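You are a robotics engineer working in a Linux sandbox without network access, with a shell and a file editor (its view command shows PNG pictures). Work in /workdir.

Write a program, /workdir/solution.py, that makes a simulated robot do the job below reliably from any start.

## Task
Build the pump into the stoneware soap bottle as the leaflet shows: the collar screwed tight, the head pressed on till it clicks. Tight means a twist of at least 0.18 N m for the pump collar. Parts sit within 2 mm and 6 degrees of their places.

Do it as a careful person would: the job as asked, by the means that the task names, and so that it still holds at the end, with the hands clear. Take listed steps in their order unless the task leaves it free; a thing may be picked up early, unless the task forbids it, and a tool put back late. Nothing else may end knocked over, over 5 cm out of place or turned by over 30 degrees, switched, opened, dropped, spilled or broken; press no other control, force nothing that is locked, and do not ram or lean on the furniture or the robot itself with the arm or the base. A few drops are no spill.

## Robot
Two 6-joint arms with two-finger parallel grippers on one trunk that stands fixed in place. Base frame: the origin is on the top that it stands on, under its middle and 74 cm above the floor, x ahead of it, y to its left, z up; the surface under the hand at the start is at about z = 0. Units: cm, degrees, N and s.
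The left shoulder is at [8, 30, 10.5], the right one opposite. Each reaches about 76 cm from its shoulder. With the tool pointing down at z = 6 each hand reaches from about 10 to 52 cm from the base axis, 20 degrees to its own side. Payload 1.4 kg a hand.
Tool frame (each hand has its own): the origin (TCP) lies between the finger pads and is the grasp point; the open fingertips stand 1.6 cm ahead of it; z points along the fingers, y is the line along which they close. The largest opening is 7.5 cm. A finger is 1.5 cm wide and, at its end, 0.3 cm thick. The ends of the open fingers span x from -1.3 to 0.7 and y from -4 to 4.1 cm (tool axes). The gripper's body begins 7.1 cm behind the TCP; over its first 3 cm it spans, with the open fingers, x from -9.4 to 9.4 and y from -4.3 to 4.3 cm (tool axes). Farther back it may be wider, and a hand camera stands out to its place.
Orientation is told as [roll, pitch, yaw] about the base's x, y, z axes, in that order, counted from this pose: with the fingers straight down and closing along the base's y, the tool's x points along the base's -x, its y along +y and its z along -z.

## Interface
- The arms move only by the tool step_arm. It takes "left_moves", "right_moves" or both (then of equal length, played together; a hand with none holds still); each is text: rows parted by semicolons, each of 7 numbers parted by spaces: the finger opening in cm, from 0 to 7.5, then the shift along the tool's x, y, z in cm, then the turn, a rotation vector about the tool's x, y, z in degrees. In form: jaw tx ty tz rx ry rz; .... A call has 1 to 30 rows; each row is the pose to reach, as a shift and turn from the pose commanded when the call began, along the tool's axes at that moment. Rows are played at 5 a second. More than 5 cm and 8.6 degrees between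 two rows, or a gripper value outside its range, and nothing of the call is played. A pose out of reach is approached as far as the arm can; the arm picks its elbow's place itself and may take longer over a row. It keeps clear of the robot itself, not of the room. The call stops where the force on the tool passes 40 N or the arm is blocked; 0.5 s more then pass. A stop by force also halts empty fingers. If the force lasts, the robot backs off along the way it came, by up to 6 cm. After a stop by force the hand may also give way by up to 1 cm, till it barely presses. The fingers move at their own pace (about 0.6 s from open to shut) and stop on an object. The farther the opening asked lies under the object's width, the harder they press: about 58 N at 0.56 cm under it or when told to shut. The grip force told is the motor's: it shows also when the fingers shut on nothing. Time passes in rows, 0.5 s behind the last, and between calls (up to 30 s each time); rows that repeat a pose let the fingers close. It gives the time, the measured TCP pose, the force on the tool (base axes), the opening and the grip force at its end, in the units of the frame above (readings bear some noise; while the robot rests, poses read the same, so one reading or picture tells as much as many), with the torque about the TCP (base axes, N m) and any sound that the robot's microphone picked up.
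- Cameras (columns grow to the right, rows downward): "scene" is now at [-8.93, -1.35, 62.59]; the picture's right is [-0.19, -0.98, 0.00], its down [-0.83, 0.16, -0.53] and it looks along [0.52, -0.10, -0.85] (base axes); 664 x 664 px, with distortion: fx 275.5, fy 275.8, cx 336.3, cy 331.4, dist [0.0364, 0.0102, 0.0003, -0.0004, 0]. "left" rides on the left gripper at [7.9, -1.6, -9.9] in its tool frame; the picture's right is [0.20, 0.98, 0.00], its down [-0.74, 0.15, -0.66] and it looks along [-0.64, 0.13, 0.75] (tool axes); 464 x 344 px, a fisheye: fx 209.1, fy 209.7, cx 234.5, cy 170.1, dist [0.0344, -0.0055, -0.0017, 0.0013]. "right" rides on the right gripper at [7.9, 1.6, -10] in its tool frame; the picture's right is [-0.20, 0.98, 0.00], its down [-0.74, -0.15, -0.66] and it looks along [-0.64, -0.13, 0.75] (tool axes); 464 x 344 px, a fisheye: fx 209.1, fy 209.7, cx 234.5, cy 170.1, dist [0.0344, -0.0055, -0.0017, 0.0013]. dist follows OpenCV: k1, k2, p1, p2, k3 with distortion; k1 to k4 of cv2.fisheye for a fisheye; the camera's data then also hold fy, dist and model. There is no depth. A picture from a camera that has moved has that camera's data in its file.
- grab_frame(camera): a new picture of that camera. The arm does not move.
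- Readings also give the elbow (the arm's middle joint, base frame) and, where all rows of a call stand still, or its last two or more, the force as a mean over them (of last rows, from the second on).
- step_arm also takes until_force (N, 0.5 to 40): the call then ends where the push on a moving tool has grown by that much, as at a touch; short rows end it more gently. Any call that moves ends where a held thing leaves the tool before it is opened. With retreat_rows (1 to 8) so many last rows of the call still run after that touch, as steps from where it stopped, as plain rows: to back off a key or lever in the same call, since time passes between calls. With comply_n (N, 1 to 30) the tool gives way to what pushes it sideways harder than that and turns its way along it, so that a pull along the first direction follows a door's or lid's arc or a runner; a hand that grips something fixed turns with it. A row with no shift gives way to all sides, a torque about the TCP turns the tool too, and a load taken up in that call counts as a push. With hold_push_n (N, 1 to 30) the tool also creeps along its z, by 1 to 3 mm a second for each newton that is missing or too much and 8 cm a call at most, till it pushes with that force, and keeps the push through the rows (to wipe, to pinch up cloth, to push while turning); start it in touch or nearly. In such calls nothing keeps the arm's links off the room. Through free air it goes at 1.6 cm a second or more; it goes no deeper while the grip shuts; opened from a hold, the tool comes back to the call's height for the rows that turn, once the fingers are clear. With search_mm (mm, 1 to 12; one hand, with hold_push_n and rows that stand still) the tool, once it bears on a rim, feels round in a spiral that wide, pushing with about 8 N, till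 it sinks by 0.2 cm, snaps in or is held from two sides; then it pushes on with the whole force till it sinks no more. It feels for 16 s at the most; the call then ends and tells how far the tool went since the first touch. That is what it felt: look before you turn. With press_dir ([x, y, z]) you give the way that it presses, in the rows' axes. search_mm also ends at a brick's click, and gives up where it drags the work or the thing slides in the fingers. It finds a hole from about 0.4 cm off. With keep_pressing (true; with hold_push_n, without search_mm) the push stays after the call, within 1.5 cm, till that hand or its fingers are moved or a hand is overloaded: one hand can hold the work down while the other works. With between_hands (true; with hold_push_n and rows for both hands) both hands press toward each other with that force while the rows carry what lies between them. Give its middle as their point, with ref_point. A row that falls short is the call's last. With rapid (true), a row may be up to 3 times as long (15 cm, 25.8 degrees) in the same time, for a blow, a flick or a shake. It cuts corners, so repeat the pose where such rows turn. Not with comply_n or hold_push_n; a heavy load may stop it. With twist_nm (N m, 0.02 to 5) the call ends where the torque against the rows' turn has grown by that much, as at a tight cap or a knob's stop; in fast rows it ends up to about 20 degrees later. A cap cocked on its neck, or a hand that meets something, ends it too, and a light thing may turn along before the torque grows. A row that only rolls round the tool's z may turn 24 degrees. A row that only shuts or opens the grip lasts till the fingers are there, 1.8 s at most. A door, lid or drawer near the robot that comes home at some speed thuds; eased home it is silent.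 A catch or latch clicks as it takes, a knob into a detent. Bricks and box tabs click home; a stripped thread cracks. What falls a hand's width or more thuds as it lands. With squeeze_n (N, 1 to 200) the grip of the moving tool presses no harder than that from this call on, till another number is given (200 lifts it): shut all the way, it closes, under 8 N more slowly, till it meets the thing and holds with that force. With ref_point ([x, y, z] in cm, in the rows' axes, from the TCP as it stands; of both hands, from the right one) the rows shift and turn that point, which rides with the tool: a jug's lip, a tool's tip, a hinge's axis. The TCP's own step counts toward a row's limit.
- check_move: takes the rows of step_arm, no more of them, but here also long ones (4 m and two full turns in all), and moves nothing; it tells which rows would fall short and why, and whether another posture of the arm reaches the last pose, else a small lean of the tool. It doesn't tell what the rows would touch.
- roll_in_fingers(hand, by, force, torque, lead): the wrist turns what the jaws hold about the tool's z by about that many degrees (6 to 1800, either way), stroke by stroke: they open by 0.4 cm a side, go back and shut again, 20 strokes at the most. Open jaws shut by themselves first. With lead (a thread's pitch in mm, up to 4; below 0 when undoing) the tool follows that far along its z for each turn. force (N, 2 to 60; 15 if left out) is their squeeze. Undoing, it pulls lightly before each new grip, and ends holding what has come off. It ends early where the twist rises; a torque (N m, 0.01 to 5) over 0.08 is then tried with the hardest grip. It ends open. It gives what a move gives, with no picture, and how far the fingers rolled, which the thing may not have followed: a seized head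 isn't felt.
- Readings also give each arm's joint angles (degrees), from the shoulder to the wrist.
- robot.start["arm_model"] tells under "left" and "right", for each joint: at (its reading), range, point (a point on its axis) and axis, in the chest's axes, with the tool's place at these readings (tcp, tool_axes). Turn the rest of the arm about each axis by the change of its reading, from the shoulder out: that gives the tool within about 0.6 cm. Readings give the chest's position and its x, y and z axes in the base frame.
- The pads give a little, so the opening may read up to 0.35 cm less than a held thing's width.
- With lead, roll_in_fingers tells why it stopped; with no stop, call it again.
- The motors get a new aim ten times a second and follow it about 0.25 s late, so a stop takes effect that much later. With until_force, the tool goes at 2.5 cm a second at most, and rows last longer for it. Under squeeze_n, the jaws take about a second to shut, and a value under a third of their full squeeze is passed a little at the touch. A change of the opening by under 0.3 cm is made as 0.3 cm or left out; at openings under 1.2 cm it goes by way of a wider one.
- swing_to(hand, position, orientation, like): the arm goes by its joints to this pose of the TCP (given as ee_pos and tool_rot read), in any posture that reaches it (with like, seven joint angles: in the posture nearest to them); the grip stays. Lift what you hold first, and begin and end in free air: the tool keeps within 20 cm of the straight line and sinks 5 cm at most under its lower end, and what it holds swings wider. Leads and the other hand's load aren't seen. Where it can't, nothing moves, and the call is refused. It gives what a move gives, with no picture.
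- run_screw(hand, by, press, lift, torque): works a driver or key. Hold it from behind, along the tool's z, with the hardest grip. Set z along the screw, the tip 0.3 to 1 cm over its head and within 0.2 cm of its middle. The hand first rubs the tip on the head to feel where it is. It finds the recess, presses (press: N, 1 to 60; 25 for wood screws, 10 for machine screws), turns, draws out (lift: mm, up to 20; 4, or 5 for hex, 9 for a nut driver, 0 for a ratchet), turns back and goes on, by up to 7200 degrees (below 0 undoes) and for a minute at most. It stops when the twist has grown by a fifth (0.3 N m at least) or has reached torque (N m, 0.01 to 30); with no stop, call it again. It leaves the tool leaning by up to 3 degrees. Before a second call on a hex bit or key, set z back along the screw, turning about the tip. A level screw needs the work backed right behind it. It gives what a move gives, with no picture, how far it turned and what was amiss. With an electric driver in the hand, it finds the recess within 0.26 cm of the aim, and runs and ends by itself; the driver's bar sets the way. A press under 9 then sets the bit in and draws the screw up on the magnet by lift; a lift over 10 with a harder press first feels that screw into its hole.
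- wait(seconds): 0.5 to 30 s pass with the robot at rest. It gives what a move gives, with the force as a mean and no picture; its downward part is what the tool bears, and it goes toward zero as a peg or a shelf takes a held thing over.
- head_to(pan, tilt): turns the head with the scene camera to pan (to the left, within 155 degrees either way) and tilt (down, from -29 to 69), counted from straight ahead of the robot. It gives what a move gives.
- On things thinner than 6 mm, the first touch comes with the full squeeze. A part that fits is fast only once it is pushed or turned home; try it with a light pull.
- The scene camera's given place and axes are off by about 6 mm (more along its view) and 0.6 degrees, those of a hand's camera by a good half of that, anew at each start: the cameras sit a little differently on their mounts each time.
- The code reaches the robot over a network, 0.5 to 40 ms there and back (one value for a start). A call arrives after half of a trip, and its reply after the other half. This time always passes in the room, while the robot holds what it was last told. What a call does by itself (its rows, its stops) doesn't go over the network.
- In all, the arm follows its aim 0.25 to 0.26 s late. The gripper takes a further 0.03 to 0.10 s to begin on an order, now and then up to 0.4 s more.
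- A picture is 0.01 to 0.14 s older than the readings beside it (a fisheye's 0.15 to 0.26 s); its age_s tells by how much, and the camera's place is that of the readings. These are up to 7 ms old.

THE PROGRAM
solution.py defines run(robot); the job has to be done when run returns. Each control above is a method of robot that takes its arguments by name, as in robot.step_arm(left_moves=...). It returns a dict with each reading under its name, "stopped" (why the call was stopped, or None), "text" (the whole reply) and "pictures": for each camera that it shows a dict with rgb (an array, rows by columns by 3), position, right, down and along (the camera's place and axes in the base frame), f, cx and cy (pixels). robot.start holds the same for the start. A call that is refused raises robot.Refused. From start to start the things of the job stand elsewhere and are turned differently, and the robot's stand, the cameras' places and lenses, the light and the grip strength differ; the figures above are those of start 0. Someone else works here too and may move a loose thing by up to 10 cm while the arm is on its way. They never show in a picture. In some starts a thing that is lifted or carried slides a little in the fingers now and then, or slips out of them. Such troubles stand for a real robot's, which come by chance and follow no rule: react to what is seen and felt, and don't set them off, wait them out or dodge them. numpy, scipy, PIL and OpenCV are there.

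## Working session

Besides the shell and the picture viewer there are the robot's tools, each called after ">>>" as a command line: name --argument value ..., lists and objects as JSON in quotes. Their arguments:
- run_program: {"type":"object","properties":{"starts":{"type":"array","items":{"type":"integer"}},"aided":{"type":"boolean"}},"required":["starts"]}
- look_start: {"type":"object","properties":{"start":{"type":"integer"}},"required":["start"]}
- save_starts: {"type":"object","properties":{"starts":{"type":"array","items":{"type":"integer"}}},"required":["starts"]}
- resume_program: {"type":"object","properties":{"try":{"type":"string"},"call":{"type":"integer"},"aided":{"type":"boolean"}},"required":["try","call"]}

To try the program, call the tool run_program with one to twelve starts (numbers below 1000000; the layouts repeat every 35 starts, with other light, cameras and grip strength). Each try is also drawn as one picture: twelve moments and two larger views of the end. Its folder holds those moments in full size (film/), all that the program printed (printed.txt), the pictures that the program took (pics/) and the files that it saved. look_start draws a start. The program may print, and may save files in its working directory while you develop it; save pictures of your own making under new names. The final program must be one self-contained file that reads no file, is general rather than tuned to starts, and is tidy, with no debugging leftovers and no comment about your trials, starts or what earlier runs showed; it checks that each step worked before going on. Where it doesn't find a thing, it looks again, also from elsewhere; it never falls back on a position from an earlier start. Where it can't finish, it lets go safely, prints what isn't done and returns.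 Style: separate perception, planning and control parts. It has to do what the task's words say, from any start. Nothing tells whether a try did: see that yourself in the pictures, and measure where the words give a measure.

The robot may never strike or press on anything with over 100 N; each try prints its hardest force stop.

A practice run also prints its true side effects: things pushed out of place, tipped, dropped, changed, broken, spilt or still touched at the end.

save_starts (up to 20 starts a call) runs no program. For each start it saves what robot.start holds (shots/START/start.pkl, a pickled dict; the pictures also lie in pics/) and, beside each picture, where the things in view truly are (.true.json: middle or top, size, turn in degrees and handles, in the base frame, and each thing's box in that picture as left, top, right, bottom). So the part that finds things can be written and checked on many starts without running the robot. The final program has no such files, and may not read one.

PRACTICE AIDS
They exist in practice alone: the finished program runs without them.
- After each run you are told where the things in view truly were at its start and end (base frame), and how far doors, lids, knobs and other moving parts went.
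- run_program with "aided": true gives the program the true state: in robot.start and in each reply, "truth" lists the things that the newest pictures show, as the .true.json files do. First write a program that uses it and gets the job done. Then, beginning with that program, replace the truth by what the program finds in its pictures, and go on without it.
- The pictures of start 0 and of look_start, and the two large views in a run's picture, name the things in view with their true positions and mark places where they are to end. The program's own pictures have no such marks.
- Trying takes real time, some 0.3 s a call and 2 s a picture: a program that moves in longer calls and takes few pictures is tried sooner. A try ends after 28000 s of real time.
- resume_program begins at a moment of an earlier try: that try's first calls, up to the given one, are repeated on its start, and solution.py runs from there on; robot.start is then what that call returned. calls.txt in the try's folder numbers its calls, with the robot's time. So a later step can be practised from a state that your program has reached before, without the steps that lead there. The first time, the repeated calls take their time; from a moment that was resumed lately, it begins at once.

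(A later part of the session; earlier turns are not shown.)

```bash
cd /workdir; cat src/36_finder.py
```

```text
# ======================================================================================
# PERCEPTION 3: finding loose things by their colour and silhouette
# ======================================================================================

# A colour is a mean and a deviation of (blueness, greenness, log brightness), counted from the board's.
WHITE = (-0.21, 0.03, 0.08), (0.06, 0.02, 0.35)
GREY = (-0.16, 0.01, -0.3), (0.09, 0.025, 0.5)
BLUE = (0.85, 0.1, -0.8), (0.3, 0.06, 0.4)
BRASS = (-1.0, 0.24, -0.5), (0.35, 0.08, 0.55)
BLACK = (-0.2, 0, -1.6), (0.3, 0.05, 0.45)
BOARD_COLOURS = [((0, 0, 0), (0.035, 0.012, 0.15)), ((0.02, 0, -0.4), (0.06, 0.025, 0.35))]
TABLE_COLOURS = [((0, 0, 0), (0.055, 0.015, 0.13)), ((-0.14, 0.03, -0.4), (0.12, 0.03, 0.3))]
TABLE_TONE = np.array([-0.54, 0.08, 0])
BRINK_COLOUR = (-0.2, 0.03, -0.2), (0.2, 0.03, 0.4)

# tilts: how the thing may lie; holes: its dark openings, as (height, radius, facing up or down)
Looks = namedtuple("Looks", "colour cell tilts holes", defaults=[()])
LOOKS = {BOTTLE: Looks(WHITE, 0.45, [0]), BARREL: Looks(WHITE, 0.2, [87, 180]),
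         COLLAR: Looks(BRASS, 0.18, [0, 25, 90, 180], [(2.93, 0.56, 1), (0, 1.5, -1)]),
         HEAD: Looks(BRASS, 0.16, [0, 75, 180], [(0, 0.5, -1)]),
         PISTON: Looks(BLUE, 0.13, [0, 94, 180]), GASKET: Looks(BLACK, 0.1, [0]),
         BALL: Looks(GREY, 0.1, [0]), SPRING: Looks(GREY, 0.13, [0, 90])}


def tone(rgb):
    red, green, blue = np.moveaxis(np.log(rgb + 8), -1, 0)
    return np.stack([blue - red, green - (red + blue) / 2, (red + green + blue) / 3], -1)


def likelihood(tones, colour):
    mean, deviation = np.array(colour)
    return (1 + (((tones - mean) / deviation) ** 2).sum(-1) / 8) ** -5.5 / deviation.prod()


def skin(kind, spacing):
    """Points just under a thing's surface, about so far apart."""
    axes = [np.arange(low, high, spacing / 2.5) for low, high in zip(kind.shell.min(0) - 0.1, kind.shell.max(0) + 0.1)]
    points = np.stack(np.meshgrid(*axes), -1).reshape(-1, 3)
    depth = -Thing(kind, np.eye(4)).distance(points)
    points = points[(depth > 0.2 * spacing) & (depth < 0.62 * spacing)]
    return points[np.unique((points / spacing).round(), axis=0, return_index=True)[1]].astype(np.float32)


class Window:
    """A small square of a picture, facing its camera, with each cell's evidence for a kind of thing."""

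    def __init__(self, backdrop, kind, middle):
        picture = backdrop.picture
        self.eye, self.cell = picture.eye, LOOKS[kind].cell
        self.distance = np.linalg.norm(middle - picture.eye)
        self.axes = rot_between(UP, middle - picture.eye)
        self.half = int((1.3 * kind.radius + 1.7) / self.cell)
        steps = np.arange(-self.half, self.half + 1) * self.cell
        points = middle + steps[:, None, None] * self.axes[:, 0] + steps[:, None] * self.axes[:, 1]
        self.evidence = backdrop.evidence(points.reshape(-1, 3), kind)
        self.brightness, self.holes = backdrop.tones_at(points.reshape(-1, 3))[:, 2], LOOKS[kind].holes
        self.sharpness = min(1.0, picture.focal[0] / self.distance / 10)
        self.weight = self.sharpness * self.cell ** 2

    def _cells(self, points):
        local = (points - self.eye.astype(np.float32)) @ self.axes.astype(np.float32)
        cells = local[..., :2] * (self.distance / self.cell / local[..., 2:]) + (self.half + 0.5)
        return np.clip(cells, 0, 2 * self.half).astype(int) @ [2 * self.half + 1, 1]

    def silhouettes(self, points):
        """For each set of points, the cells that they cover."""
        covered = np.zeros((len(points), len(self.evidence)), np.float32)
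        covered[np.arange(len(points))[:, None], self._cells(points)] = 1
        return covered

    def scores(self, points, origins, turns):
        """For each way to lie, how well it has its colour in its silhouette and the dark in its openings."""
        scores = self.silhouettes(points) @ self.evidence * self.weight
        spokes = np.array([rot_z(turn)[:, 0] for turn in range(0, 360, 30)]) @ turns.transpose(0, 2, 1)
        for height, radius, side in self.holes:
            middles = origins + height * turns[:, :, 2]
            inner, rim = (self._cells(middles[:, None] + r * spokes) for r in (0.65 * radius, radius + 0.22))
            darker = soft(self.brightness[rim] - self.brightness[inner] - 0.3, 0.25) * (self.evidence[rim] > 0)
            facing = side * (unit(self.eye - middles) * turns[:, :, 2]).sum(1)
            seen = (self.evidence[rim] != 0).mean(1)
            scores += 3 * self.sharpness ** 2 * np.clip(4 * facing - 0.8, 0, 1) * (darker.mean(1) - 0.35 * seen)
        return scores

    def overlap(self, points):
        """How much of one silhouette has the colour, and how much differs, in it and round it."""
        inside = self.silhouettes(points[None])[0]
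        size = 2 * int(0.7 / self.cell) + 1
        round_it = cv2.dilate(inside.reshape(2 * self.half + 1, -1), np.ones((size, size))).ravel() - inside
        found, missing = np.maximum(self.evidence, 0), np.maximum(-self.evidence, 0)
        return self.weight * np.array([inside @ found, inside @ missing + round_it @ found, inside.sum()])




def local_median(values, mask, width):
    """The median of the masked values round each cell of a map; where there are none, the median of all."""
    levels = np.linspace(*np.percentile(values[mask], [0.5, 99.5]), 17)
    step = levels[1] - levels[0] + 1e-6
    above = np.clip((values[..., None] - levels) / step + 0.5, 0, 1).astype(np.float32) - 0.5
    votes = cv2.GaussianBlur(above * mask[..., None], (0, 0), width) + 0.03 * above[mask].mean(0)
    crossing = np.clip(votes[..., :-1] / (votes[..., :-1] - votes[..., 1:] + 1e-9), 0, 1)
    return levels[0] + step * crossing.sum(-1)


class Backdrop:
    """The bare board and table as one picture shows them, under its uneven light."""

    LOW, HIGH, SPACING = np.array([-28.0, -38.0]), np.array([24.0, 38.0]), 0.8

    def __init__(self, room, picture, fallback):
        self.room, self.picture = room, picture
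        self.points = self.grid(room, self.SPACING, 0)
        self.tones = tone(picture.sample(picture.project(self.points)))
        self.usual = [np.median(self.tones[mask], 0) if mask.sum() > 100 or fallback is None else fallback.usual[i]
                      for i, mask in enumerate(self._bare())]
        gain = np.clip(TABLE_TONE[0] / (self.usual[1] - self.usual[0])[0], 0.7, 1.6)
        self.gain, self.lights = np.array([gain, gain, 1]), {}

    @classmethod
    def grid(cls, room, spacing, height):
        """Points so high over the board and the table round it."""
        axes = [np.arange(low, high, spacing) for low, high in zip(cls.LOW, cls.HIGH)]
        points = apply(room.board.pose, np.stack(np.meshgrid(*axes, [0], indexing="ij"), -1)[:, :, 0])
        points[..., 2] = room.floor(points) + height
        return points

    def behind(self, points, skip=None):
        """What lies behind points in the picture: is it board, is it table, is it known at all, and where."""
        room, eye, back = self.room, self.picture.eye, inverse(self.room.board.pose)
        rays = points - eye
        hits = [eye + rays * ((z - eye[2]) / np.minimum(rays[:, 2:], -1e-3)) for z in (BOARD_TOP, 0)]
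        top, foot = ((np.abs(apply(back, hit)[:, :2]) - BOARD_HALF).max(1) for hit in hits)
        pixel = np.linalg.norm(rays, axis=1) / self.picture.focal[0]
        hit = np.where(top[:, None] < 0, *hits)
        known = self.picture.sees(points, margin=0.015) & (apply(inverse(room.leaflet), hit)[:, 0] < -pixel)
        known &= (np.hypot(hit[:, 0], hit[:, 1]) > 7.5) & (hit[:, 0] > 0) & (np.abs(hit[:, 1]) < 48)
        known &= (hit[:, 0] > 11) | (np.abs(hit[:, 1]) < 18.5)
        for thing in room.obstacles() + self.picture.bottles:
            if thing.kind is not skip and not isinstance(thing.carrier, Arm):
                known[known] = ~thing.hides(eye, hit[known], 0.1 + np.median(pixel))
        return top < -0.3 - pixel, np.minimum(top, foot) > 0.15 + pixel, known, apply(back, hit)[:, :2]

    def _bare(self):
        """The cells of the grid that show the board, and those that show the table."""
        *surfaces, known, _ = self.behind(self.points.reshape(-1, 3))
        known &= np.linalg.norm(self.points - self.picture.eye, axis=-1).ravel() < 2.3 * self.picture.eye[2]
        return [(known & surface).reshape(self.points.shape[:2]) for surface in surfaces]

    def light(self, places, width):
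        """How board and table differ from their usual tone within about width of these places."""
        if width not in self.lights:
            self.lights[width] = [
                np.stack([local_median(self.tones[..., k] - usual[k], mask, width / self.SPACING) for k in range(3)], -1)
                if mask.sum() > 100 else 0 * self.tones for mask, usual in zip(self._bare(), self.usual)]
        cells = np.clip((places - self.LOW) / self.SPACING, 0, np.array(self.tones.shape[:2]) - 1).round().astype(int)
        return [light[cells[:, 0], cells[:, 1]] * self.gain for light in self.lights[width]]

    def tones_at(self, points):
        return (tone(self.picture.sample(self.picture.project(points))) - self.usual[0]) * self.gain

    def evidence(self, points, kind):
        """For each point: 1 where the picture has a kind's colour, -1 where it shows bare board or table, else 0."""
        tones, table = self.tones_at(points), (self.usual[1] - self.usual[0]) * self.gain
        on_board, on_table, known, places = self.behind(points, kind)
        lights = self.light(places, 2 + kind.radius * (0.6 if kind is BOTTLE else 0.25))
        bare = sum(there * (likelihood(tones - usual - light, lit) + 0.1 * likelihood(tones - usual, lit)
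                            + 0.2 * likelihood(tones - usual - light / 2, shaded))
                   for there, usual, light, (lit, shaded)
                   in zip((~on_table, ~on_board), (0, table), lights, (BOARD_COLOURS, TABLE_COLOURS)))
        brink = 20 * likelihood(tones, BRINK_COLOUR) * ~(on_board | on_table)
        light = np.where(on_table[:, None], lights[1], lights[0])
        own = (likelihood(tones, LOOKS[kind].colour) + likelihood(tones - light, LOOKS[kind].colour)) / 2
        against = 0.5 if kind is SPRING else 1
        return (known * (own / against - bare * against - 0.15) / (own / against + bare + brink + 0.5)).astype(np.float32)


Match = namedtuple("Match", "score fit pose")


def repeats(kind, turns):
    """For each way to lie, how many of those before it are much the same."""
    alike = turns[:, :, 2] @ turns[:, :, 2].T
    if kind is HEAD:
        alike = np.minimum(alike, turns[:, :, 0] @ turns[:, :, 0].T)
    return np.tril((np.abs(alike) if kind is SPRING else alike) > 0.93, -1).sum(1)


class Finder:
    """Finds out where the loose things are and how they lie."""

    def __init__(self, eyes):
        self.eyes, self.room = eyes, eyes.room
        self.skins = {kind: skin(kind, looks.cell * 1.15) for kind, looks in LOOKS.items()}
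        self.latest = {}
        self.random = np.random.default_rng(0)

    def backdrop(self, picture):
        if picture.backdrop is None:
            fallback = self.latest.get(picture.camera, self.latest.get("scene"))
            picture.backdrop = self.latest[picture.camera] = Backdrop(self.room, picture, fallback)
        return picture.backdrop

    def find_leaflet(self, picture):
        """The line where the leaflet stands on the table, behind the board."""
        x, y = np.meshgrid(np.arange(15.5, 30, 0.15), np.arange(-16, 16.1, 1.0))
        points = apply(self.room.board.pose, np.stack([x, y, 0 * x], -1))
        tones = self.backdrop(picture).tones_at(points)
        paper = np.sign(likelihood(tones, GREY) - likelihood(tones - TABLE_TONE, TABLE_COLOURS[0])) * picture.sees(points)
        lines = [(foot, turn, x - foot + y * np.tan(turn * RAD))
                 for foot in np.arange(16.5, 27, 0.15) for turn in np.arange(-12, 12.1, 1.0)]
        foot, turn, _ = max(lines, key=lambda line: (paper * np.sign(line[2]) * (np.abs(line[2]) < 1.2)).sum())
        self.room.leaflet = self.room.board.pose @ pose([foot - 0.4, 0, 0], rot_z(turn) @ rot_y(20))

    def _resting(self, kind, turns, places):
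        """A thing so turned, with its centre over these places, lowered on to what is under it:
        its skins, its origins, and by how far its weight misses its support."""
        centre = self.skins[kind].mean(0)
        points = (self.skins[kind] - centre) @ turns.transpose(0, 2, 1).astype(np.float32)
        points[..., :2] += places[:, None].astype(np.float32)
        gaps = points[..., 2] - self.room.floor(points).astype(np.float32)
        lift = 0.25 * LOOKS[kind].cell - gaps.min(1)
        points[..., 2] += lift[:, None]
        ways = np.array([rot_z(turn)[:2, 0] for turn in range(0, 360, 45)], np.float32)
        props = (points - points.mean(1, keepdims=True))[..., :2] @ ways.T - 5 * np.maximum(gaps + lift[:, None] - 0.15, 0)[..., None]
        return points, np.column_stack([places, lift]) - turns @ centre, np.maximum(-props.max(1).min(1), 0)

    def matches(self, kind, place, pictures):
        """The ways in which a thing could lie near a place, by how well they fill its colour in the pictures."""
        middle = np.r_[place[:2], self.room.floor(place) + (5 if kind is BOTTLE else 1)]
        windows = [Window(self.backdrop(picture), kind, middle) for picture in pictures]
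        tilts, seeds = LOOKS[kind].tilts, []
        for tilt, yaw, spin in itertools.product(tilts, range(0, 360, 30), (90, 270)):
            lying = 0 < tilt < 180
            if kind is HEAD and (lying or spin == 90) or spin == 90 and (lying or yaw < 60):
                seeds.append((0, rot_z(yaw) @ rot_y(tilt) @ rot_z(spin), middle[:2]))
        for scatter, keep in ((1, 36), (0.8, 24), (0.7, 16), (0.6, 12), (0.5, 9), (0.35, 7), (0.25, 5), (0.15, 5), (0.1, 5)):
            noise = self.random.normal(size=(len(seeds), max(16, 150 // len(seeds)), 5)) * scatter
            noise *= self.random.uniform(size=noise.shape) < 0.7
            noise[:, 0] = 0
            twists = noise[..., :3].reshape(-1, 3) * [1, 1, 1.3] * (len(tilts) > 1) * min(14, 35 / kind.radius)
            turns = Rotation.from_rotvec(twists, degrees=True).as_matrix() @ np.repeat([s[1] for s in seeds], noise.shape[1], 0)
            places = np.repeat([s[2] for s in seeds], noise.shape[1], 0) + noise[..., 3:].reshape(-1, 2) * (0.5 + kind.radius / 8)
            points, origins, toppling = self._resting(kind, turns, places)
            scores = sum(window.scores(points, origins, turns) for window in windows)
            scores = (scores - np.abs(scores) * 0.25 * np.tanh(2 * toppling)).reshape(noise.shape[:2])
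            best = scores.argmax(1) + np.arange(len(seeds)) * noise.shape[1]
            best = best[np.argsort(-scores.max(1))]
            best = best[np.argsort(repeats(kind, turns[best]), kind="stable")][:keep]
            seeds = [(scores.flat[i], turns[i], places[i]) for i in best]
        return [Match(scores.flat[i], self._fit(windows, points[i]), pose(origins[i], turns[i])) for i in best]

    @staticmethod
    def _fit(windows, points):
        found, wrong, whole = sum(window.overlap(points) for window in windows)
        return found / (found + wrong + 0.15 * whole)

    def _places(self, kind, pictures, count=3):
        """The likeliest places for a thing, each with the pictures that show it best."""
        spacing = 0.8 if kind is BOTTLE else 0.35
        points = Backdrop.grid(self.room, spacing, {BOTTLE: 4.5, GASKET: 0.2}.get(kind, 0.8))
        total, weights = np.zeros((2, *points.shape[:2]))
        shares = []
        for picture in pictures:
            evidence = self.backdrop(picture).evidence(points.reshape(-1, 3), kind).reshape(total.shape)
            sharp = picture.focal[0] * picture.eye[2] / ((points - picture.eye) ** 2).sum(-1)
            total += evidence * sharp
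            weights += np.abs(evidence) * sharp
            shares.append(cv2.blur(np.abs(evidence) * sharp, (7, 7)))
        mean = np.maximum(total / (weights + 1.5), 0).astype(np.float32)
        mean = cv2.GaussianBlur(mean, (0, 0), min(kind.radius / 2.2, 2.2 if kind is BOTTLE else 1.5) / spacing)
        for _ in range(count):
            peak = np.unravel_index(mean.argmax(), mean.shape)
            if mean[peak] < 0.03:
                return
            best = np.argsort([-share[peak] for share in shares])[:3]
            yield points[peak], [pictures[i] for i in best if shares[i][peak] > 0.5]
            mean[np.linalg.norm((points - points[peak])[..., :2], axis=-1) < max(2, kind.radius)] = 0

    def find(self, kind, pictures):
        """Looks for a thing all over these pictures; tells whether it was found."""
        best = Match(0, 0, None)
        rival = {COLLAR: HEAD, HEAD: COLLAR}.get(kind)
        for place, views in self._places(kind, pictures):
            match = self.matches(kind, place, views)[0] if views else best
            if match.fit > max(0.33, best.fit):
                if rival is None or rival.name in self.room.things or self.matches(rival, place, views)[0].score < match.score:
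                    best = match
            if best.fit > 0.6:
                break
        note("found", kind.name, best)
        if best.pose is not None:
            self.room.things.setdefault(kind.name, Thing(kind, best.pose)).pose = best.pose
        return best.pose is not None

    def _skin(self, thing):
        return apply(thing.pose, self.skins[thing.kind]).astype(np.float32)

    def fill(self, thing, pictures):
        """How much of a thing's silhouette has its colour, and how much of it was seen at all."""
        points = self._skin(thing)
        windows = [Window(self.backdrop(picture), thing.kind, points.mean(0)) for picture in pictures]
        evidence = np.concatenate([window.evidence[window.silhouettes(points[None])[0] > 0] for window in windows])
        return np.maximum(evidence, 0).sum() / (np.abs(evidence).sum() + 1), np.abs(evidence).mean()

    def is_there(self, thing, picture):
        fill, seen = self.fill(thing, [picture])
        note("fill", thing.kind.name, fill, seen)
        return fill > 0.4 or seen < 0.25 or thing.support > 0.6

    def _hover(self, kind, at):
        """How far a thing would be over the board or the table."""
        shell = apply(at, kind.shell)
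        return (shell[:, 2] - self.room.floor(shell)).min()

    def is_perched(self, thing):
        return self._hover(thing.kind, thing.pose) > 0.6

    def _ground(self, thing):
        """Has a thing rest on what is under it, squarely if it nearly does; sets its covariance for a fit."""
        kind, middle = thing.kind, apply(thing.pose, thing.kind.middle)
        lying = kind in (SPRING, COLLAR) and abs(thing.axis[2]) < 0.7
        axis = thing.axis * ([1, 1, 0] if lying else UP)
        square = turned(thing.pose, rot_between(thing.axis, axis), middle)
        square = shifted(square, -UP * self._hover(kind, square))
        foot = apply(square, kind.shell)
        foot = foot[foot[:, 2] < foot[:, 2].min() + 0.05]
        if (angle_between(thing.axis, axis) < (25 if kind in (SPRING, PISTON) else 7)
                and np.mean(foot[:, 2] - self.room.floor(foot) < 0.06) > 0.6):
            thing.pose, doubt = square, spread([0.15, 0.15, 0.03], [0.7, 0.7, 5])
        else:
            thing.pose = shifted(thing.pose, -UP * self._hover(kind, thing.pose))
            doubt = spread([0.15, 0.15, 0.08], min(6, 14 / kind.radius))
        lever = np.hstack([np.eye(6, 3), twists_about(np.eye(3), middle[None], thing.position)])
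        thing.cov = lever @ doubt @ lever.T

    def confirm(self, thing, pictures):
        """Finds out from close pictures how exactly a thing lies. Tells whether that is beyond
        doubt; None if the thing is not there."""
        if self.is_perched(thing):
            thing.cov = spread([0.15, 0.15, 0.04], 1.5)
            return thing.carrier is not None or self.refine(thing, pictures[-1]) or None
        matches = self.matches(thing.kind, self._skin(thing).mean(0), pictures)
        if matches[0].fit < 0.3:
            return None
        tried = []
        for match, repeated in zip(matches, repeats(thing.kind, np.array([match.pose[:3, :3] for match in matches]))):
            if repeated or match.score < 0.8 * matches[0].score:
                continue
            trial, views = Thing(thing.kind, match.pose), [copy.copy(picture) for picture in pictures]
            for reaches in ((5, 3, 2), (3, 2))[:2 * (thing.kind is not BALL)]:
                self._ground(trial)
                fit([trial], views, reaches, self.room.obstacles([thing]))
            tried.append((3 * match.score / matches[0].score + trial.support, trial))
            note("rival", thing.kind.name, match, trial)
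        tried.sort(key=lambda pair: -pair[0])
        thing.pose = tried[0][1].pose
        self._ground(thing)
        standing = abs(thing.axis[2]) > 0.999
        if thing.kind is not BALL:
            self.eyes.measure([thing], pictures, (3, 2, 2))
        clear = len(tried) == 1 or tried[0][0] > tried[1][0] + 0.2 / len(pictures)
        return clear and (standing or len(pictures) > 1)

    def refine(self, thing, picture):
        """A last look at a thing whose pose is known well; tells whether it is still there."""
        if thing.kind is not BALL:
            thing.cov = thing.cov + spread(0.04, 0.3)
            self.eyes.measure([thing], [picture], (4, 3, 2))
        return self.is_there(thing, picture)

    def is_inside(self, kind, picture):
        """Whether a picture from above shows the ball or the spring in the barrel. The empty throat
        is black; the ball shows grey inside a black ring, which the spring then covers."""
        bottle = self.room.things["bottle"].pose
        circle = np.array([rot_z(turn)[:, 0] for turn in range(0, 360, 15)])

        def brightness(middle, radius, share=50):
            return np.percentile(picture.sample(picture.project(apply(bottle, middle + radius * circle))).mean(-1), share)

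        core = brightness(UP * 7.6, 0.25)
        ring = min(brightness(np.array([x, y, 7.6]), radius, 65) for radius in (0.58, 0.63, 0.68)
                   for x, y in itertools.product(np.arange(-0.2, 0.21, 0.05), repeat=2))
        note("inside", kind, ring / core, core / brightness(UP * 11.79, 0.95))
        return core > 0.15 * brightness(UP * 11.79, 0.95) if kind is BALL else ring > 0.55 * core

    def bottle_has_moved(self):
        """Looks at the bottle with the scene camera, and follows it if someone has moved it."""
        bottle, picture = self.room.things["bottle"], self.eyes.look("scene")
        before, (fill, seen) = bottle.pose, self.fill(bottle, [picture])
        if seen > 0.15 and fill < 0.85 and self.find(BOTTLE, [picture]):
            if np.linalg.norm(bottle.position - before[:3, 3]) > 1.2 and self.fill(bottle, [picture])[0] > fill + 0.1:
                return True
        bottle.pose = before
        return False
```

```bash
cd /workdir; cat src/44_grasps.py src/31_kinds.py
```

```text
# ======================================================================================
# PLANNING 2: the steps of the leaflet, and how to take hold of each part for them
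# ======================================================================================

PAD = np.array([0.05, 0, 1.0])  # the middle of a fingertip
PAD_CORNERS = np.array([[0.65, 0, 1.6], [-0.55, 0, 1.6]])


def backed(tool, distance):
    return tool @ pose([0, 0, -distance])


class Pinch:
    """A grip across a part at some height on it. The fingers come from its top (or from its
    bottom) and reach past that height by `overhang`."""

    def __init__(self, height, width, overhang, squeeze, from_below=False):
        self.point, self.width, self.overhang, self.squeeze = UP * height, width, overhang, squeeze
        self.frame = pose(self.point, rot_x(180 * from_below))

    def hold(self, spin, lean):
        """The tool's pose in the part's frame."""
        axes = tool_axes(spin, lean)
        down = -axes[2]
        pad = PAD + UP * max(0, 0.6 - 0.36 * self.width)
        pad = pad + down * (((PAD_CORNERS - pad) @ down).max() - self.overhang)
        return self.frame @ pose(-axes @ pad, axes)


class Step:
    """A part's way into the bottle. Heights are those of its origin over the bottle's foot.

    pinches: the grips for putting it in, the best first; spare: a grip that leaves room for those.
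    guide: the thing that it is lined up with. gates: where it is lined up on the way down, as
    (height, point of the part to centre, tolerance). rim: where it meets a tight opening, if any."""

    def __init__(self, kind, pinches, spare, guide, gates, rim, release, seat):
        self.kind, self.name, self.pinches, self.pinch, self.spare = kind, kind.name, pinches, pinches[0], spare
        self.guide, self.gates, self.rim, self.release, self.seat = guide, gates, rim, release, seat


HOVER = 0.5  # a part is lined up this far over a tight opening
STEPS = [
    Step(GASKET, [Pinch(0.14, 2.92, 0.38, 3), Pinch(0.14, 2.92, 0.07, 4)], Pinch(0.14, 2.92, 0.38, 3, True), "bottle",
         [(11.7, 0, 0.3), (10.76, 0, 0.08)], None, 10.76, 10.43),
    Step(BARREL, [Pinch(9.85, 2.9, 0.55, 15)], Pinch(7.2, 2.14, 0.8, 15, True), "bottle",
         [(12.3, 0, 0.4), (5.5, 5.5, 0.15), (3.8, 6.6, 0.15)], None, 2.2, 1.0),
    Step(BALL, [Pinch(0, 1.2, 0.4, 6)], Pinch(0, 1.2, 0.3, 6, True), "barrel",
         [(13.5, 0, 0.4), (12.5, 0, 0.2)], None, 12.5, 7.6),
    Step(SPRING, [Pinch(1.7, 1.45, 0.55, 4)], Pinch(0.45, 1.45, 0.5, 4, True), "barrel",
         [(13.2, 0, 0.35)], (11.79, 0, 0.07), 11.0, 8.3),
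    Step(PISTON, [Pinch(3.0, 0.98, 0.8, 10)], Pinch(0.45, 1.49, 0.5, 10, True), "barrel",
         [(13.2, 0, 0.35)], (11.79, 0, 0.06), 10.75, 10.45),
    Step(COLLAR, [Pinch(1.6, 3.76, 0.85, 20)], Pinch(0.6, 3.76, 0.6, 20, True), "piston",
         [(15.3, 0, 0.35), (13.0, 2.3, 0.3)], (11.75, 2.3, 0.06), 10.7, 10.14),
    Step(HEAD, [Pinch(1.6, 2.56, 0.6, 20)], Pinch(0.42, 1.7, 0.45, 20, True), "piston",
         [(15.4, 0, 0.3)], (14.0, 0, 0.06), 13.0, 13.0)]
COLLAR_TIGHT, THREAD_PITCH = 9.22, 0.3
BODY_PINCH = Pinch(6, 5.8, 0.6, 28)

Way = namedtuple("Way", "cost hand pinch hold opening rise")
Handover = namedtuple("Handover", "cost pinch hold place")
Strokes = namedtuple("Strokes", "cost hand lean spin angle")


class Grasps:
    """Chooses hand, direction and lean of a grip so that both ends of a carry are within reach."""

    SPINS, LEANS = np.arange(0, 360, 15), np.arange(-120, 121, 7.5)

    def __init__(self, planner):
        self.planner, self.room, self.arms = planner, planner.room, planner.arms

    def strain(self, hand, tools, gap, skip=(), need=0.35):
        """How awkward the worst of these poses is; infinite if one can't be taken."""
        postures = [self.planner.joints(hand, tool, 3) for tool in tools]
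        if any(q is None for q in postures):
            return np.inf
        worst = 0
        for q in postures:
            room = self.planner.clearance(hand, q, gap, skip, others=(), loaded=False)
            if room < need:
                return np.inf
            worst = max(worst, max(0, 12 - self.planner.margin(hand, q)) / 6 + max(0, -42 - q[2]) / 8
                        + 4 * max(0, need + 0.35 - room) + self.planner.crowding(hand, q))
        return worst

    @staticmethod
    def fits(hand, kind, pinch, hold):
        """Whether the fingers can shut on a part without meeting it anywhere else."""
        part = Thing(kind, inverse(hold))
        return apply(part.pose, pinch.point)[2] < 1.55 and all((part.distance(spheres[:, :3]) - spheres[:, 3]).min() > least for spheres, least in
                   ((gripper_spheres(hand, pinch.width), -0.06), (gripper_spheres(hand, pinch.width + 1.2), 0.25)))

    def taking(self, hand, thing, pinch, hold, cost=0):
        """The way to take a part with this hold, or None. From its side the grip may be a shallower one."""
        return (self._taking(hand, thing, pinch, hold, cost)
                or abs(hold[2, 2]) < 0.5 and self._taking(hand, thing, pinch, backed(hold, 0.22), cost + 1) or None)

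    def _taking(self, hand, thing, pinch, hold, cost):
        tool = thing.pose @ hold
        if tool[2, 2] > -0.4 or self.planner.joints(hand, tool, 3) is None or not self.fits(hand, thing.kind, pinch, hold):
            return None
        top = apply(thing.pose, thing.kind.shell)[:, 2].max()
        rise = max(2.2, top - apply(tool, PAD_CORNERS)[:, 2].min() + 1.2)
        cost += abs(tool[2, 1]) * 4 + angle_between(tool[:3, 2], -UP) / 90
        for spare, narrow in ((1.3, 0), (0.8, 1.0)):
            opening = pinch.width + spare
            spheres = gripper_spheres(hand, opening)
            if (thing.distance(apply(shifted(tool, UP * 0.25 * rise), spheres[:, :3])) - spheres[:, 3]).min() < 0.1:
                continue
            strain = self.strain(hand, [shifted(tool, UP * rise * share) for share in (0, 0.4, 1)], opening, [thing])
            if strain < np.inf:
                return Way(cost + strain + narrow, hand, pinch, hold, opening, rise)
        return None

    def fitting(self, hand, step, hold):
        """The least strain of bringing a part held thus into the bottle, and the part's turn for it."""
        foot = self.room.things["bottle"].position
        heights = step.release + 0.7, step.gates[0][0] + 1.5
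        return min((self.strain(hand, [pose(foot + UP * z, rot_z(spin)) @ hold for z in heights],
                                step.pinch.width + 1, [self.room.things[step.name]]), spin)
                   for spin in self.SPINS - heading(-hold[:3, 1]) + 90)

    def _fittings(self, hand, step, pinch):
        return {lean: self.fitting(hand, step, pinch.hold(0, lean))[0] if abs(lean) <= 90 else np.inf
                for lean in self.LEANS}

    def way(self, step, thing):
        """The best way to take a loose part: straight into the bottle if it can, else by a handover."""
        best = None
        for pinch in step.pinches:
            for hand in SIDE:
                for (lean, strain), spin in itertools.product(self._fittings(hand, step, pinch).items(), self.SPINS):
                    way = strain < np.inf and self.taking(hand, thing, pinch, pinch.hold(spin, lean), strain)
                    if way and (best is None or way.cost < best.cost):
                        best = way
            if best and best.cost < 5.5:
                return best
        spares = [self.taking(hand, thing, pinch, pinch.hold(spin, lean), 3 if pinch is step.spare else 6)
                  for hand, pinch, lean, spin in itertools.product(SIDE, (step.spare, *step.pinches), self.LEANS, self.SPINS)]
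        for way in sorted(filter(None, spares), key=lambda way: way.cost)[:12]:
            if best and best.cost < way.cost:
                break
            plan = self.handover(step, way.hand, way.pinch, way.hold)
            if plan and (best is None or way.cost + plan.cost < best.cost):
                best = way._replace(cost=way.cost + plan.cost)
                if plan.cost < 2.5:
                    break
        return best

    def handover(self, step, giver, grip, hold):
        """How the other hand can take a part over in the air, with the other of its two pinches; or None."""
        taker, pinch = OTHER[giver], step.pinch if grip is step.spare else step.spare
        fittings = dict.fromkeys(self.LEANS, 0) if pinch is step.spare else self._fittings(taker, step, pinch)

        def gripper(hand, tool, gap):
            spheres = gripper_spheres(hand, gap)
            return np.column_stack([apply(tool, spheres[:, :3]), 1.25 * spheres[:, 3]])

        giving, options = np.vstack([gripper(giver, hold, grip.width + gap) for gap in (0, 0.8)]), []
        for lean, spin in itertools.product(self.LEANS, self.SPINS):
            new = pinch.hold(spin, lean)
            if fittings[lean] < np.inf and self.fits(taker, step.kind, pinch, new):
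                apart = min(spheres_apart(giving, gripper(taker, new, pinch.width + gap)) for gap in (0, 1.2))
                if apart > 0.15:
                    options.append((fittings[lean] + 6 * max(0, 0.55 - apart), new))
        options, best, random = sorted(options, key=lambda option: option[0])[:40], None, self.planner.random
        held = [self.room.things[step.name]]
        for _ in range(2500 if options else 0):
            axes = tool_axes(random.uniform(0, 360), random.uniform(0, 100)) @ rot_z(random.uniform(0, 360))
            tool = pose(random.uniform([20, -14, 10], [40, 14, 24]), axes)
            if self.planner.joints(giver, tool, 8) is None:
                continue
            place, giving = tool @ inverse(hold), None
            for cost, new in (options[i] for i in random.permutation(len(options))[:12]):
                cost += tool[2, 3] / 25
                if best and cost > best.cost or self.planner.joints(taker, place @ new, 8) is None:
                    continue
                giving = self.strain(giver, [tool, backed(tool, 4)], grip.width, held, 3) if giving is None else giving
                cost += giving + self.strain(taker, [place @ new, backed(place @ new, 4)], pinch.width + 1, held, 3)
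                if cost < (best.cost if best else np.inf) and self._arms_apart({giver: tool, taker: place @ new}):
                    best = Handover(cost, pinch, new, place)
            if best and best.cost < options[0][0] + 0.9:
                break
        return best

    def _arms_apart(self, tools):
        a, b = (self.arms[hand].figure(self.planner.joints(hand, tool)) for hand, tool in tools.items())
        return min(spheres_apart(a.links, b.spheres), spheres_apart(b.links, a.spheres)) > 2.5

    def setting_down(self, hand, thing):
        """The tool's pose that has a held part on a free spot of the board, upright if it can stand."""
        random, best = self.planner.random, (np.inf, None)
        for attempt in range(600):
            lie = rot_y(90) @ rot_z(random.uniform(0, 360)) if thing.kind is BARREL or attempt > 300 else np.eye(3)
            at = pose(apply(self.room.board.pose, random.uniform(-1, 1, 3) * [9, 15, 0]), rot_z(random.uniform(0, 360)) @ lie)
            tool = at @ inverse(thing.seat)
            points = np.vstack([apply(at, thing.kind.shell), apply(tool, PAD_CORNERS)])
            lift = UP * (BOARD_TOP + 0.1 - points[:, 2].min())
            if min(other.distance(points + lift).min() for other in self.room.obstacles([thing])) > 3:
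                cost = self.strain(hand, [shifted(tool, lift + UP * z) for z in (0, 4)], self.arms[hand].gap + 1, [thing], 0.3)
                best = min(best, (cost, shifted(tool, lift)), key=lambda option: option[0])
            if best[0] < 1.5 + attempt / 60:
                break
        return best[1]

    def _collar_grips(self, hand, step, lean):
        """For each direction from which a hand can grip the collar: the strain and the joint angles."""
        collar, table = self.room.things[step.name], {}
        for spin in self.SPINS:
            tool = pose(collar.position) @ step.pinch.hold(spin, lean)
            low = shifted(tool, UP * (COLLAR_TIGHT - apply(inverse(self.room.things["bottle"].pose), collar.position)[2]))
            strain = self.strain(hand, [low, backed(tool, 4)], step.pinch.width + 1.3, need=0.3)
            if strain < np.inf:
                table[spin] = strain, self.planner.joints(hand, tool, -5)
        return table

    def _strokes(self, hand, step, lean, longest):
        table = self._collar_grips(hand, step, lean)
        for spin, (worst, here) in table.items():
            for angle in range(15, longest + 1, 15):
                strain, there = table.get((spin - angle) % 360, (np.inf, here + 99))
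                if np.abs(there - here).max() > 40:
                    break
                worst, here = max(worst, strain), there
                yield Strokes(worst + 2 * longest / angle, hand, lean, spin, angle)

    def spinning(self, step):
        """The best way to run the collar down from above, in long strokes; or None."""
        plans = [plan for hand in SIDE for lean in self.LEANS[abs(self.LEANS) < 50]
                 for plan in self._strokes(hand, step, lean, 120)]
        return min(plans, key=lambda plan: plan.cost + abs(plan.lean) / 15, default=None)

    def tightening(self, step):
        """Short strokes for one hand, and the pose in which the other holds the bottle against them; or None."""
        foot, collar = self.room.things["bottle"].position, self.room.things[step.name].position
        best = np.inf, None
        for hand, holder in OTHER.items():
            holds = []
            for height, lean, spin in itertools.product((5.5, 7.0), np.arange(-85, 86, 10), self.SPINS):
                axes = tool_axes(spin, lean)
                tool = pose(foot + UP * height - axes @ PAD, axes)
                strain = self.strain(holder, [tool, backed(tool, 5)], 7.5, need=0.45)
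                if strain < np.inf:
                    spheres = self.arms[holder].figure(self.planner.joints(holder, tool), 7.0).spheres
                    holds.append((strain, tool, spheres[spheres[:, 3] > 0.3]))
            holds.sort(key=lambda hold: hold[0])
            plans = [plan for lean in np.arange(-80, 81, 10) for plan in self._strokes(hand, step, lean, 30)]
            for plan in sorted(plans):
                if not holds or plan.cost + holds[0][0] > best[0]:
                    break
                tools = [pose(collar) @ step.pinch.hold(plan.spin - turn, plan.lean) for turn in (0, plan.angle)]
                swept = np.vstack([self.arms[hand].figure(self.planner.joints(hand, tool, -5), 5).spheres
                                   for tool in (*tools, *[backed(tool, 4) for tool in tools])])
                for strain, tool, spheres in holds:
                    if plan.cost + strain > best[0]:
                        break
                    apart = spheres_apart(swept, spheres)
                    cost = plan.cost + strain + 2 * max(0, 2.2 - apart)
                    if apart > 1.2 and cost < best[0]:
                        best = cost, (plan, tool)
        return best[1]


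def soft(value, width):
    """0 well below zero, 1 well above it."""
    return 0.5 + 0.5 * np.tanh(value / width)


def blueness(rgb):
    return np.log((rgb[..., 2] + 8) / (rgb[..., 0] + 8))


def any_borders(inner, outer):
    return 1.0


def board_borders(inner, outer):
    return (soft(blueness(inner) + 0.03, 0.06) * soft(-0.08 - blueness(outer), 0.06)
            * soft(blueness(inner) - blueness(outer) - 0.25, 0.08)
            * soft(np.minimum(inner.max(-1), outer.max(-1)) - 50, 10))


def black_borders(inner, outer):
    return soft(outer.max(-1) / (inner.max(-1) + 10) - 1.35, 0.15) * soft(120 - inner.max(-1), 15)


def white_borders(inner, outer):
    return soft(0.3 - np.abs(blueness(inner) + 0.05), 0.05) * soft(inner.max(-1) - 30, 12)


def blue_borders(inner, outer):
    return soft(blueness(inner) - 0.45, 0.1) * soft(blueness(inner) - blueness(outer) - 0.15, 0.08)


def brass_borders(inner, outer):
    return soft(-0.1 - blueness(inner), 0.1) * soft(blueness(outer) - blueness(inner), 0.15)


def wood_borders(inner, outer):
    return soft(-0.25 - blueness(inner), 0.08) * soft(blueness(outer) - blueness(inner) - 0.2, 0.1)


class Kind:
    """What is known of a thing: its solids, and how its edges look."""

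    def __init__(self, name, solids, borders, contrast=0.5, opaque=True):
        self.name, self.solids, self.borders, self.contrast, self.opaque = name, solids, borders, contrast, opaque
        self.shell = np.vstack([solid.shell() for solid in solids])
        self.middle = (self.shell.min(0) + self.shell.max(0)) / 2
        self.radius = np.linalg.norm(self.shell - self.middle, axis=1).max() + 0.1


def tube(start, end, radius):
    """A closed cylinder between two points."""
    start, end = np.array(start, float), np.array(end, float)
    length = np.linalg.norm(end - start)
    return Lathe([(0, 0), (radius, 0), (radius, length), (0, length)], pose(start, rot_between(UP, end - start)))


BOARD = Kind("board", [Slab()], board_borders, 0.2)
BOTTLE = Kind("bottle", [Lathe([(0, 0), (2.75, 0), (2.9, 0.15), (2.9, 8.0), (2.77, 8.45), (2.3, 8.76), (1.47, 8.82),
                                (1.47, 10.35), (1.42, 10.4), (1.14, 10.4), (1.14, 6), (0, 6)], creases=[9])],
              white_borders)
GASKET = Kind("gasket", [Lathe([(1.1, 0), (1.41, 0), (1.46, 0.05), (1.46, 0.22), (1.41, 0.27), (1.1, 0.27)])],
              black_borders)
BARREL = Kind("barrel", [Lathe([(0, 0), (0.3, 0), (0.3, 5.12), (1.07, 5.81), (1.07, 9.7), (1.455, 9.7), (1.455, 10),
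                                (1.065, 10), (1.065, 10.79), (0.82, 10.79), (0.82, 7.1), (0, 7.1)], creases=[9])],
              white_borders, 0.3)
BALL = Kind("ball", [Lathe([(0.6 * np.sin(a), -0.6 * np.cos(a)) for a in np.linspace(0, np.pi, 13)])], any_borders)
SPRING = Kind("spring", [tube([0, 0, 0], [0, 0, 2.2], 0.72)], any_borders, opaque=False)
PISTON = Kind("piston", [Lathe([(0, 0), (0.7, 0), (0.745, 0.05), (0.745, 0.9), (0.7, 0.96), (0.49, 0.96), (0.49, 3.54),
                                (0.45, 3.58), (0, 3.58)])], blue_borders)
COLLAR = Kind("collar", [Lathe([(1.57, 0), (1.88, 0), (1.88, 2.56), (1.83, 2.61), (1.27, 2.61), (1.27, 2.93),
                                (0.56, 2.93), (0.56, 2.3), (1.57, 2.3)], creases=[6])], brass_borders)
HEAD = Kind("head", [Lathe([(0.52, 0), (0.85, 0), (0.85, 0.96), (1.16, 0.96), (1.28, 1.08), (1.28, 2.02), (1.1, 2.2),
                            (0, 2.2), (0, 0.95), (0.52, 0.95)]),
                     tube([1.1, 0, 1.63], [3.75, 0, 1.63], 0.32), tube([3.65, 0, 1.66], [4.2, 0, 1.25], 0.32)],
            brass_borders)


def finger_pair(gap):
    return Kind("fingers", [loft(*[(z, x0, x1, side * (y0 + gap / 2), side * (y1 + gap / 2))
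                                   for z, x0, x1, y0, y1 in sections])
                            for side in (1, -1) for sections in (FINGER_TIP, FINGER_ROOT)], black_borders, 0.3)


def peg(radius, height):
    return Kind("peg", [tube([0, 0, 0], [0, 0, height], radius)], wood_borders)


BLOCK = Kind("block", [loft((0, -2, 2, -2, 2), (3.6, -2, 2, -2, 2))], wood_borders)
PEG_SEATS = {GASKET: (-5.5, 7.5, 2.12), BALL: (-6.0, -8.0, 2.95)}  # on the board, as are the fixtures' places
FIXTURES = [(BLOCK, (6, 13)), (peg(1.12, 0.9), PEG_SEATS[GASKET][:2]), (peg(0.6, 1.15), PEG_SEATS[BALL][:2]),
            (peg(0.42, 0.82), (-4.5, 14)), (peg(0.42, 0.6), (5.5, -14))]
```

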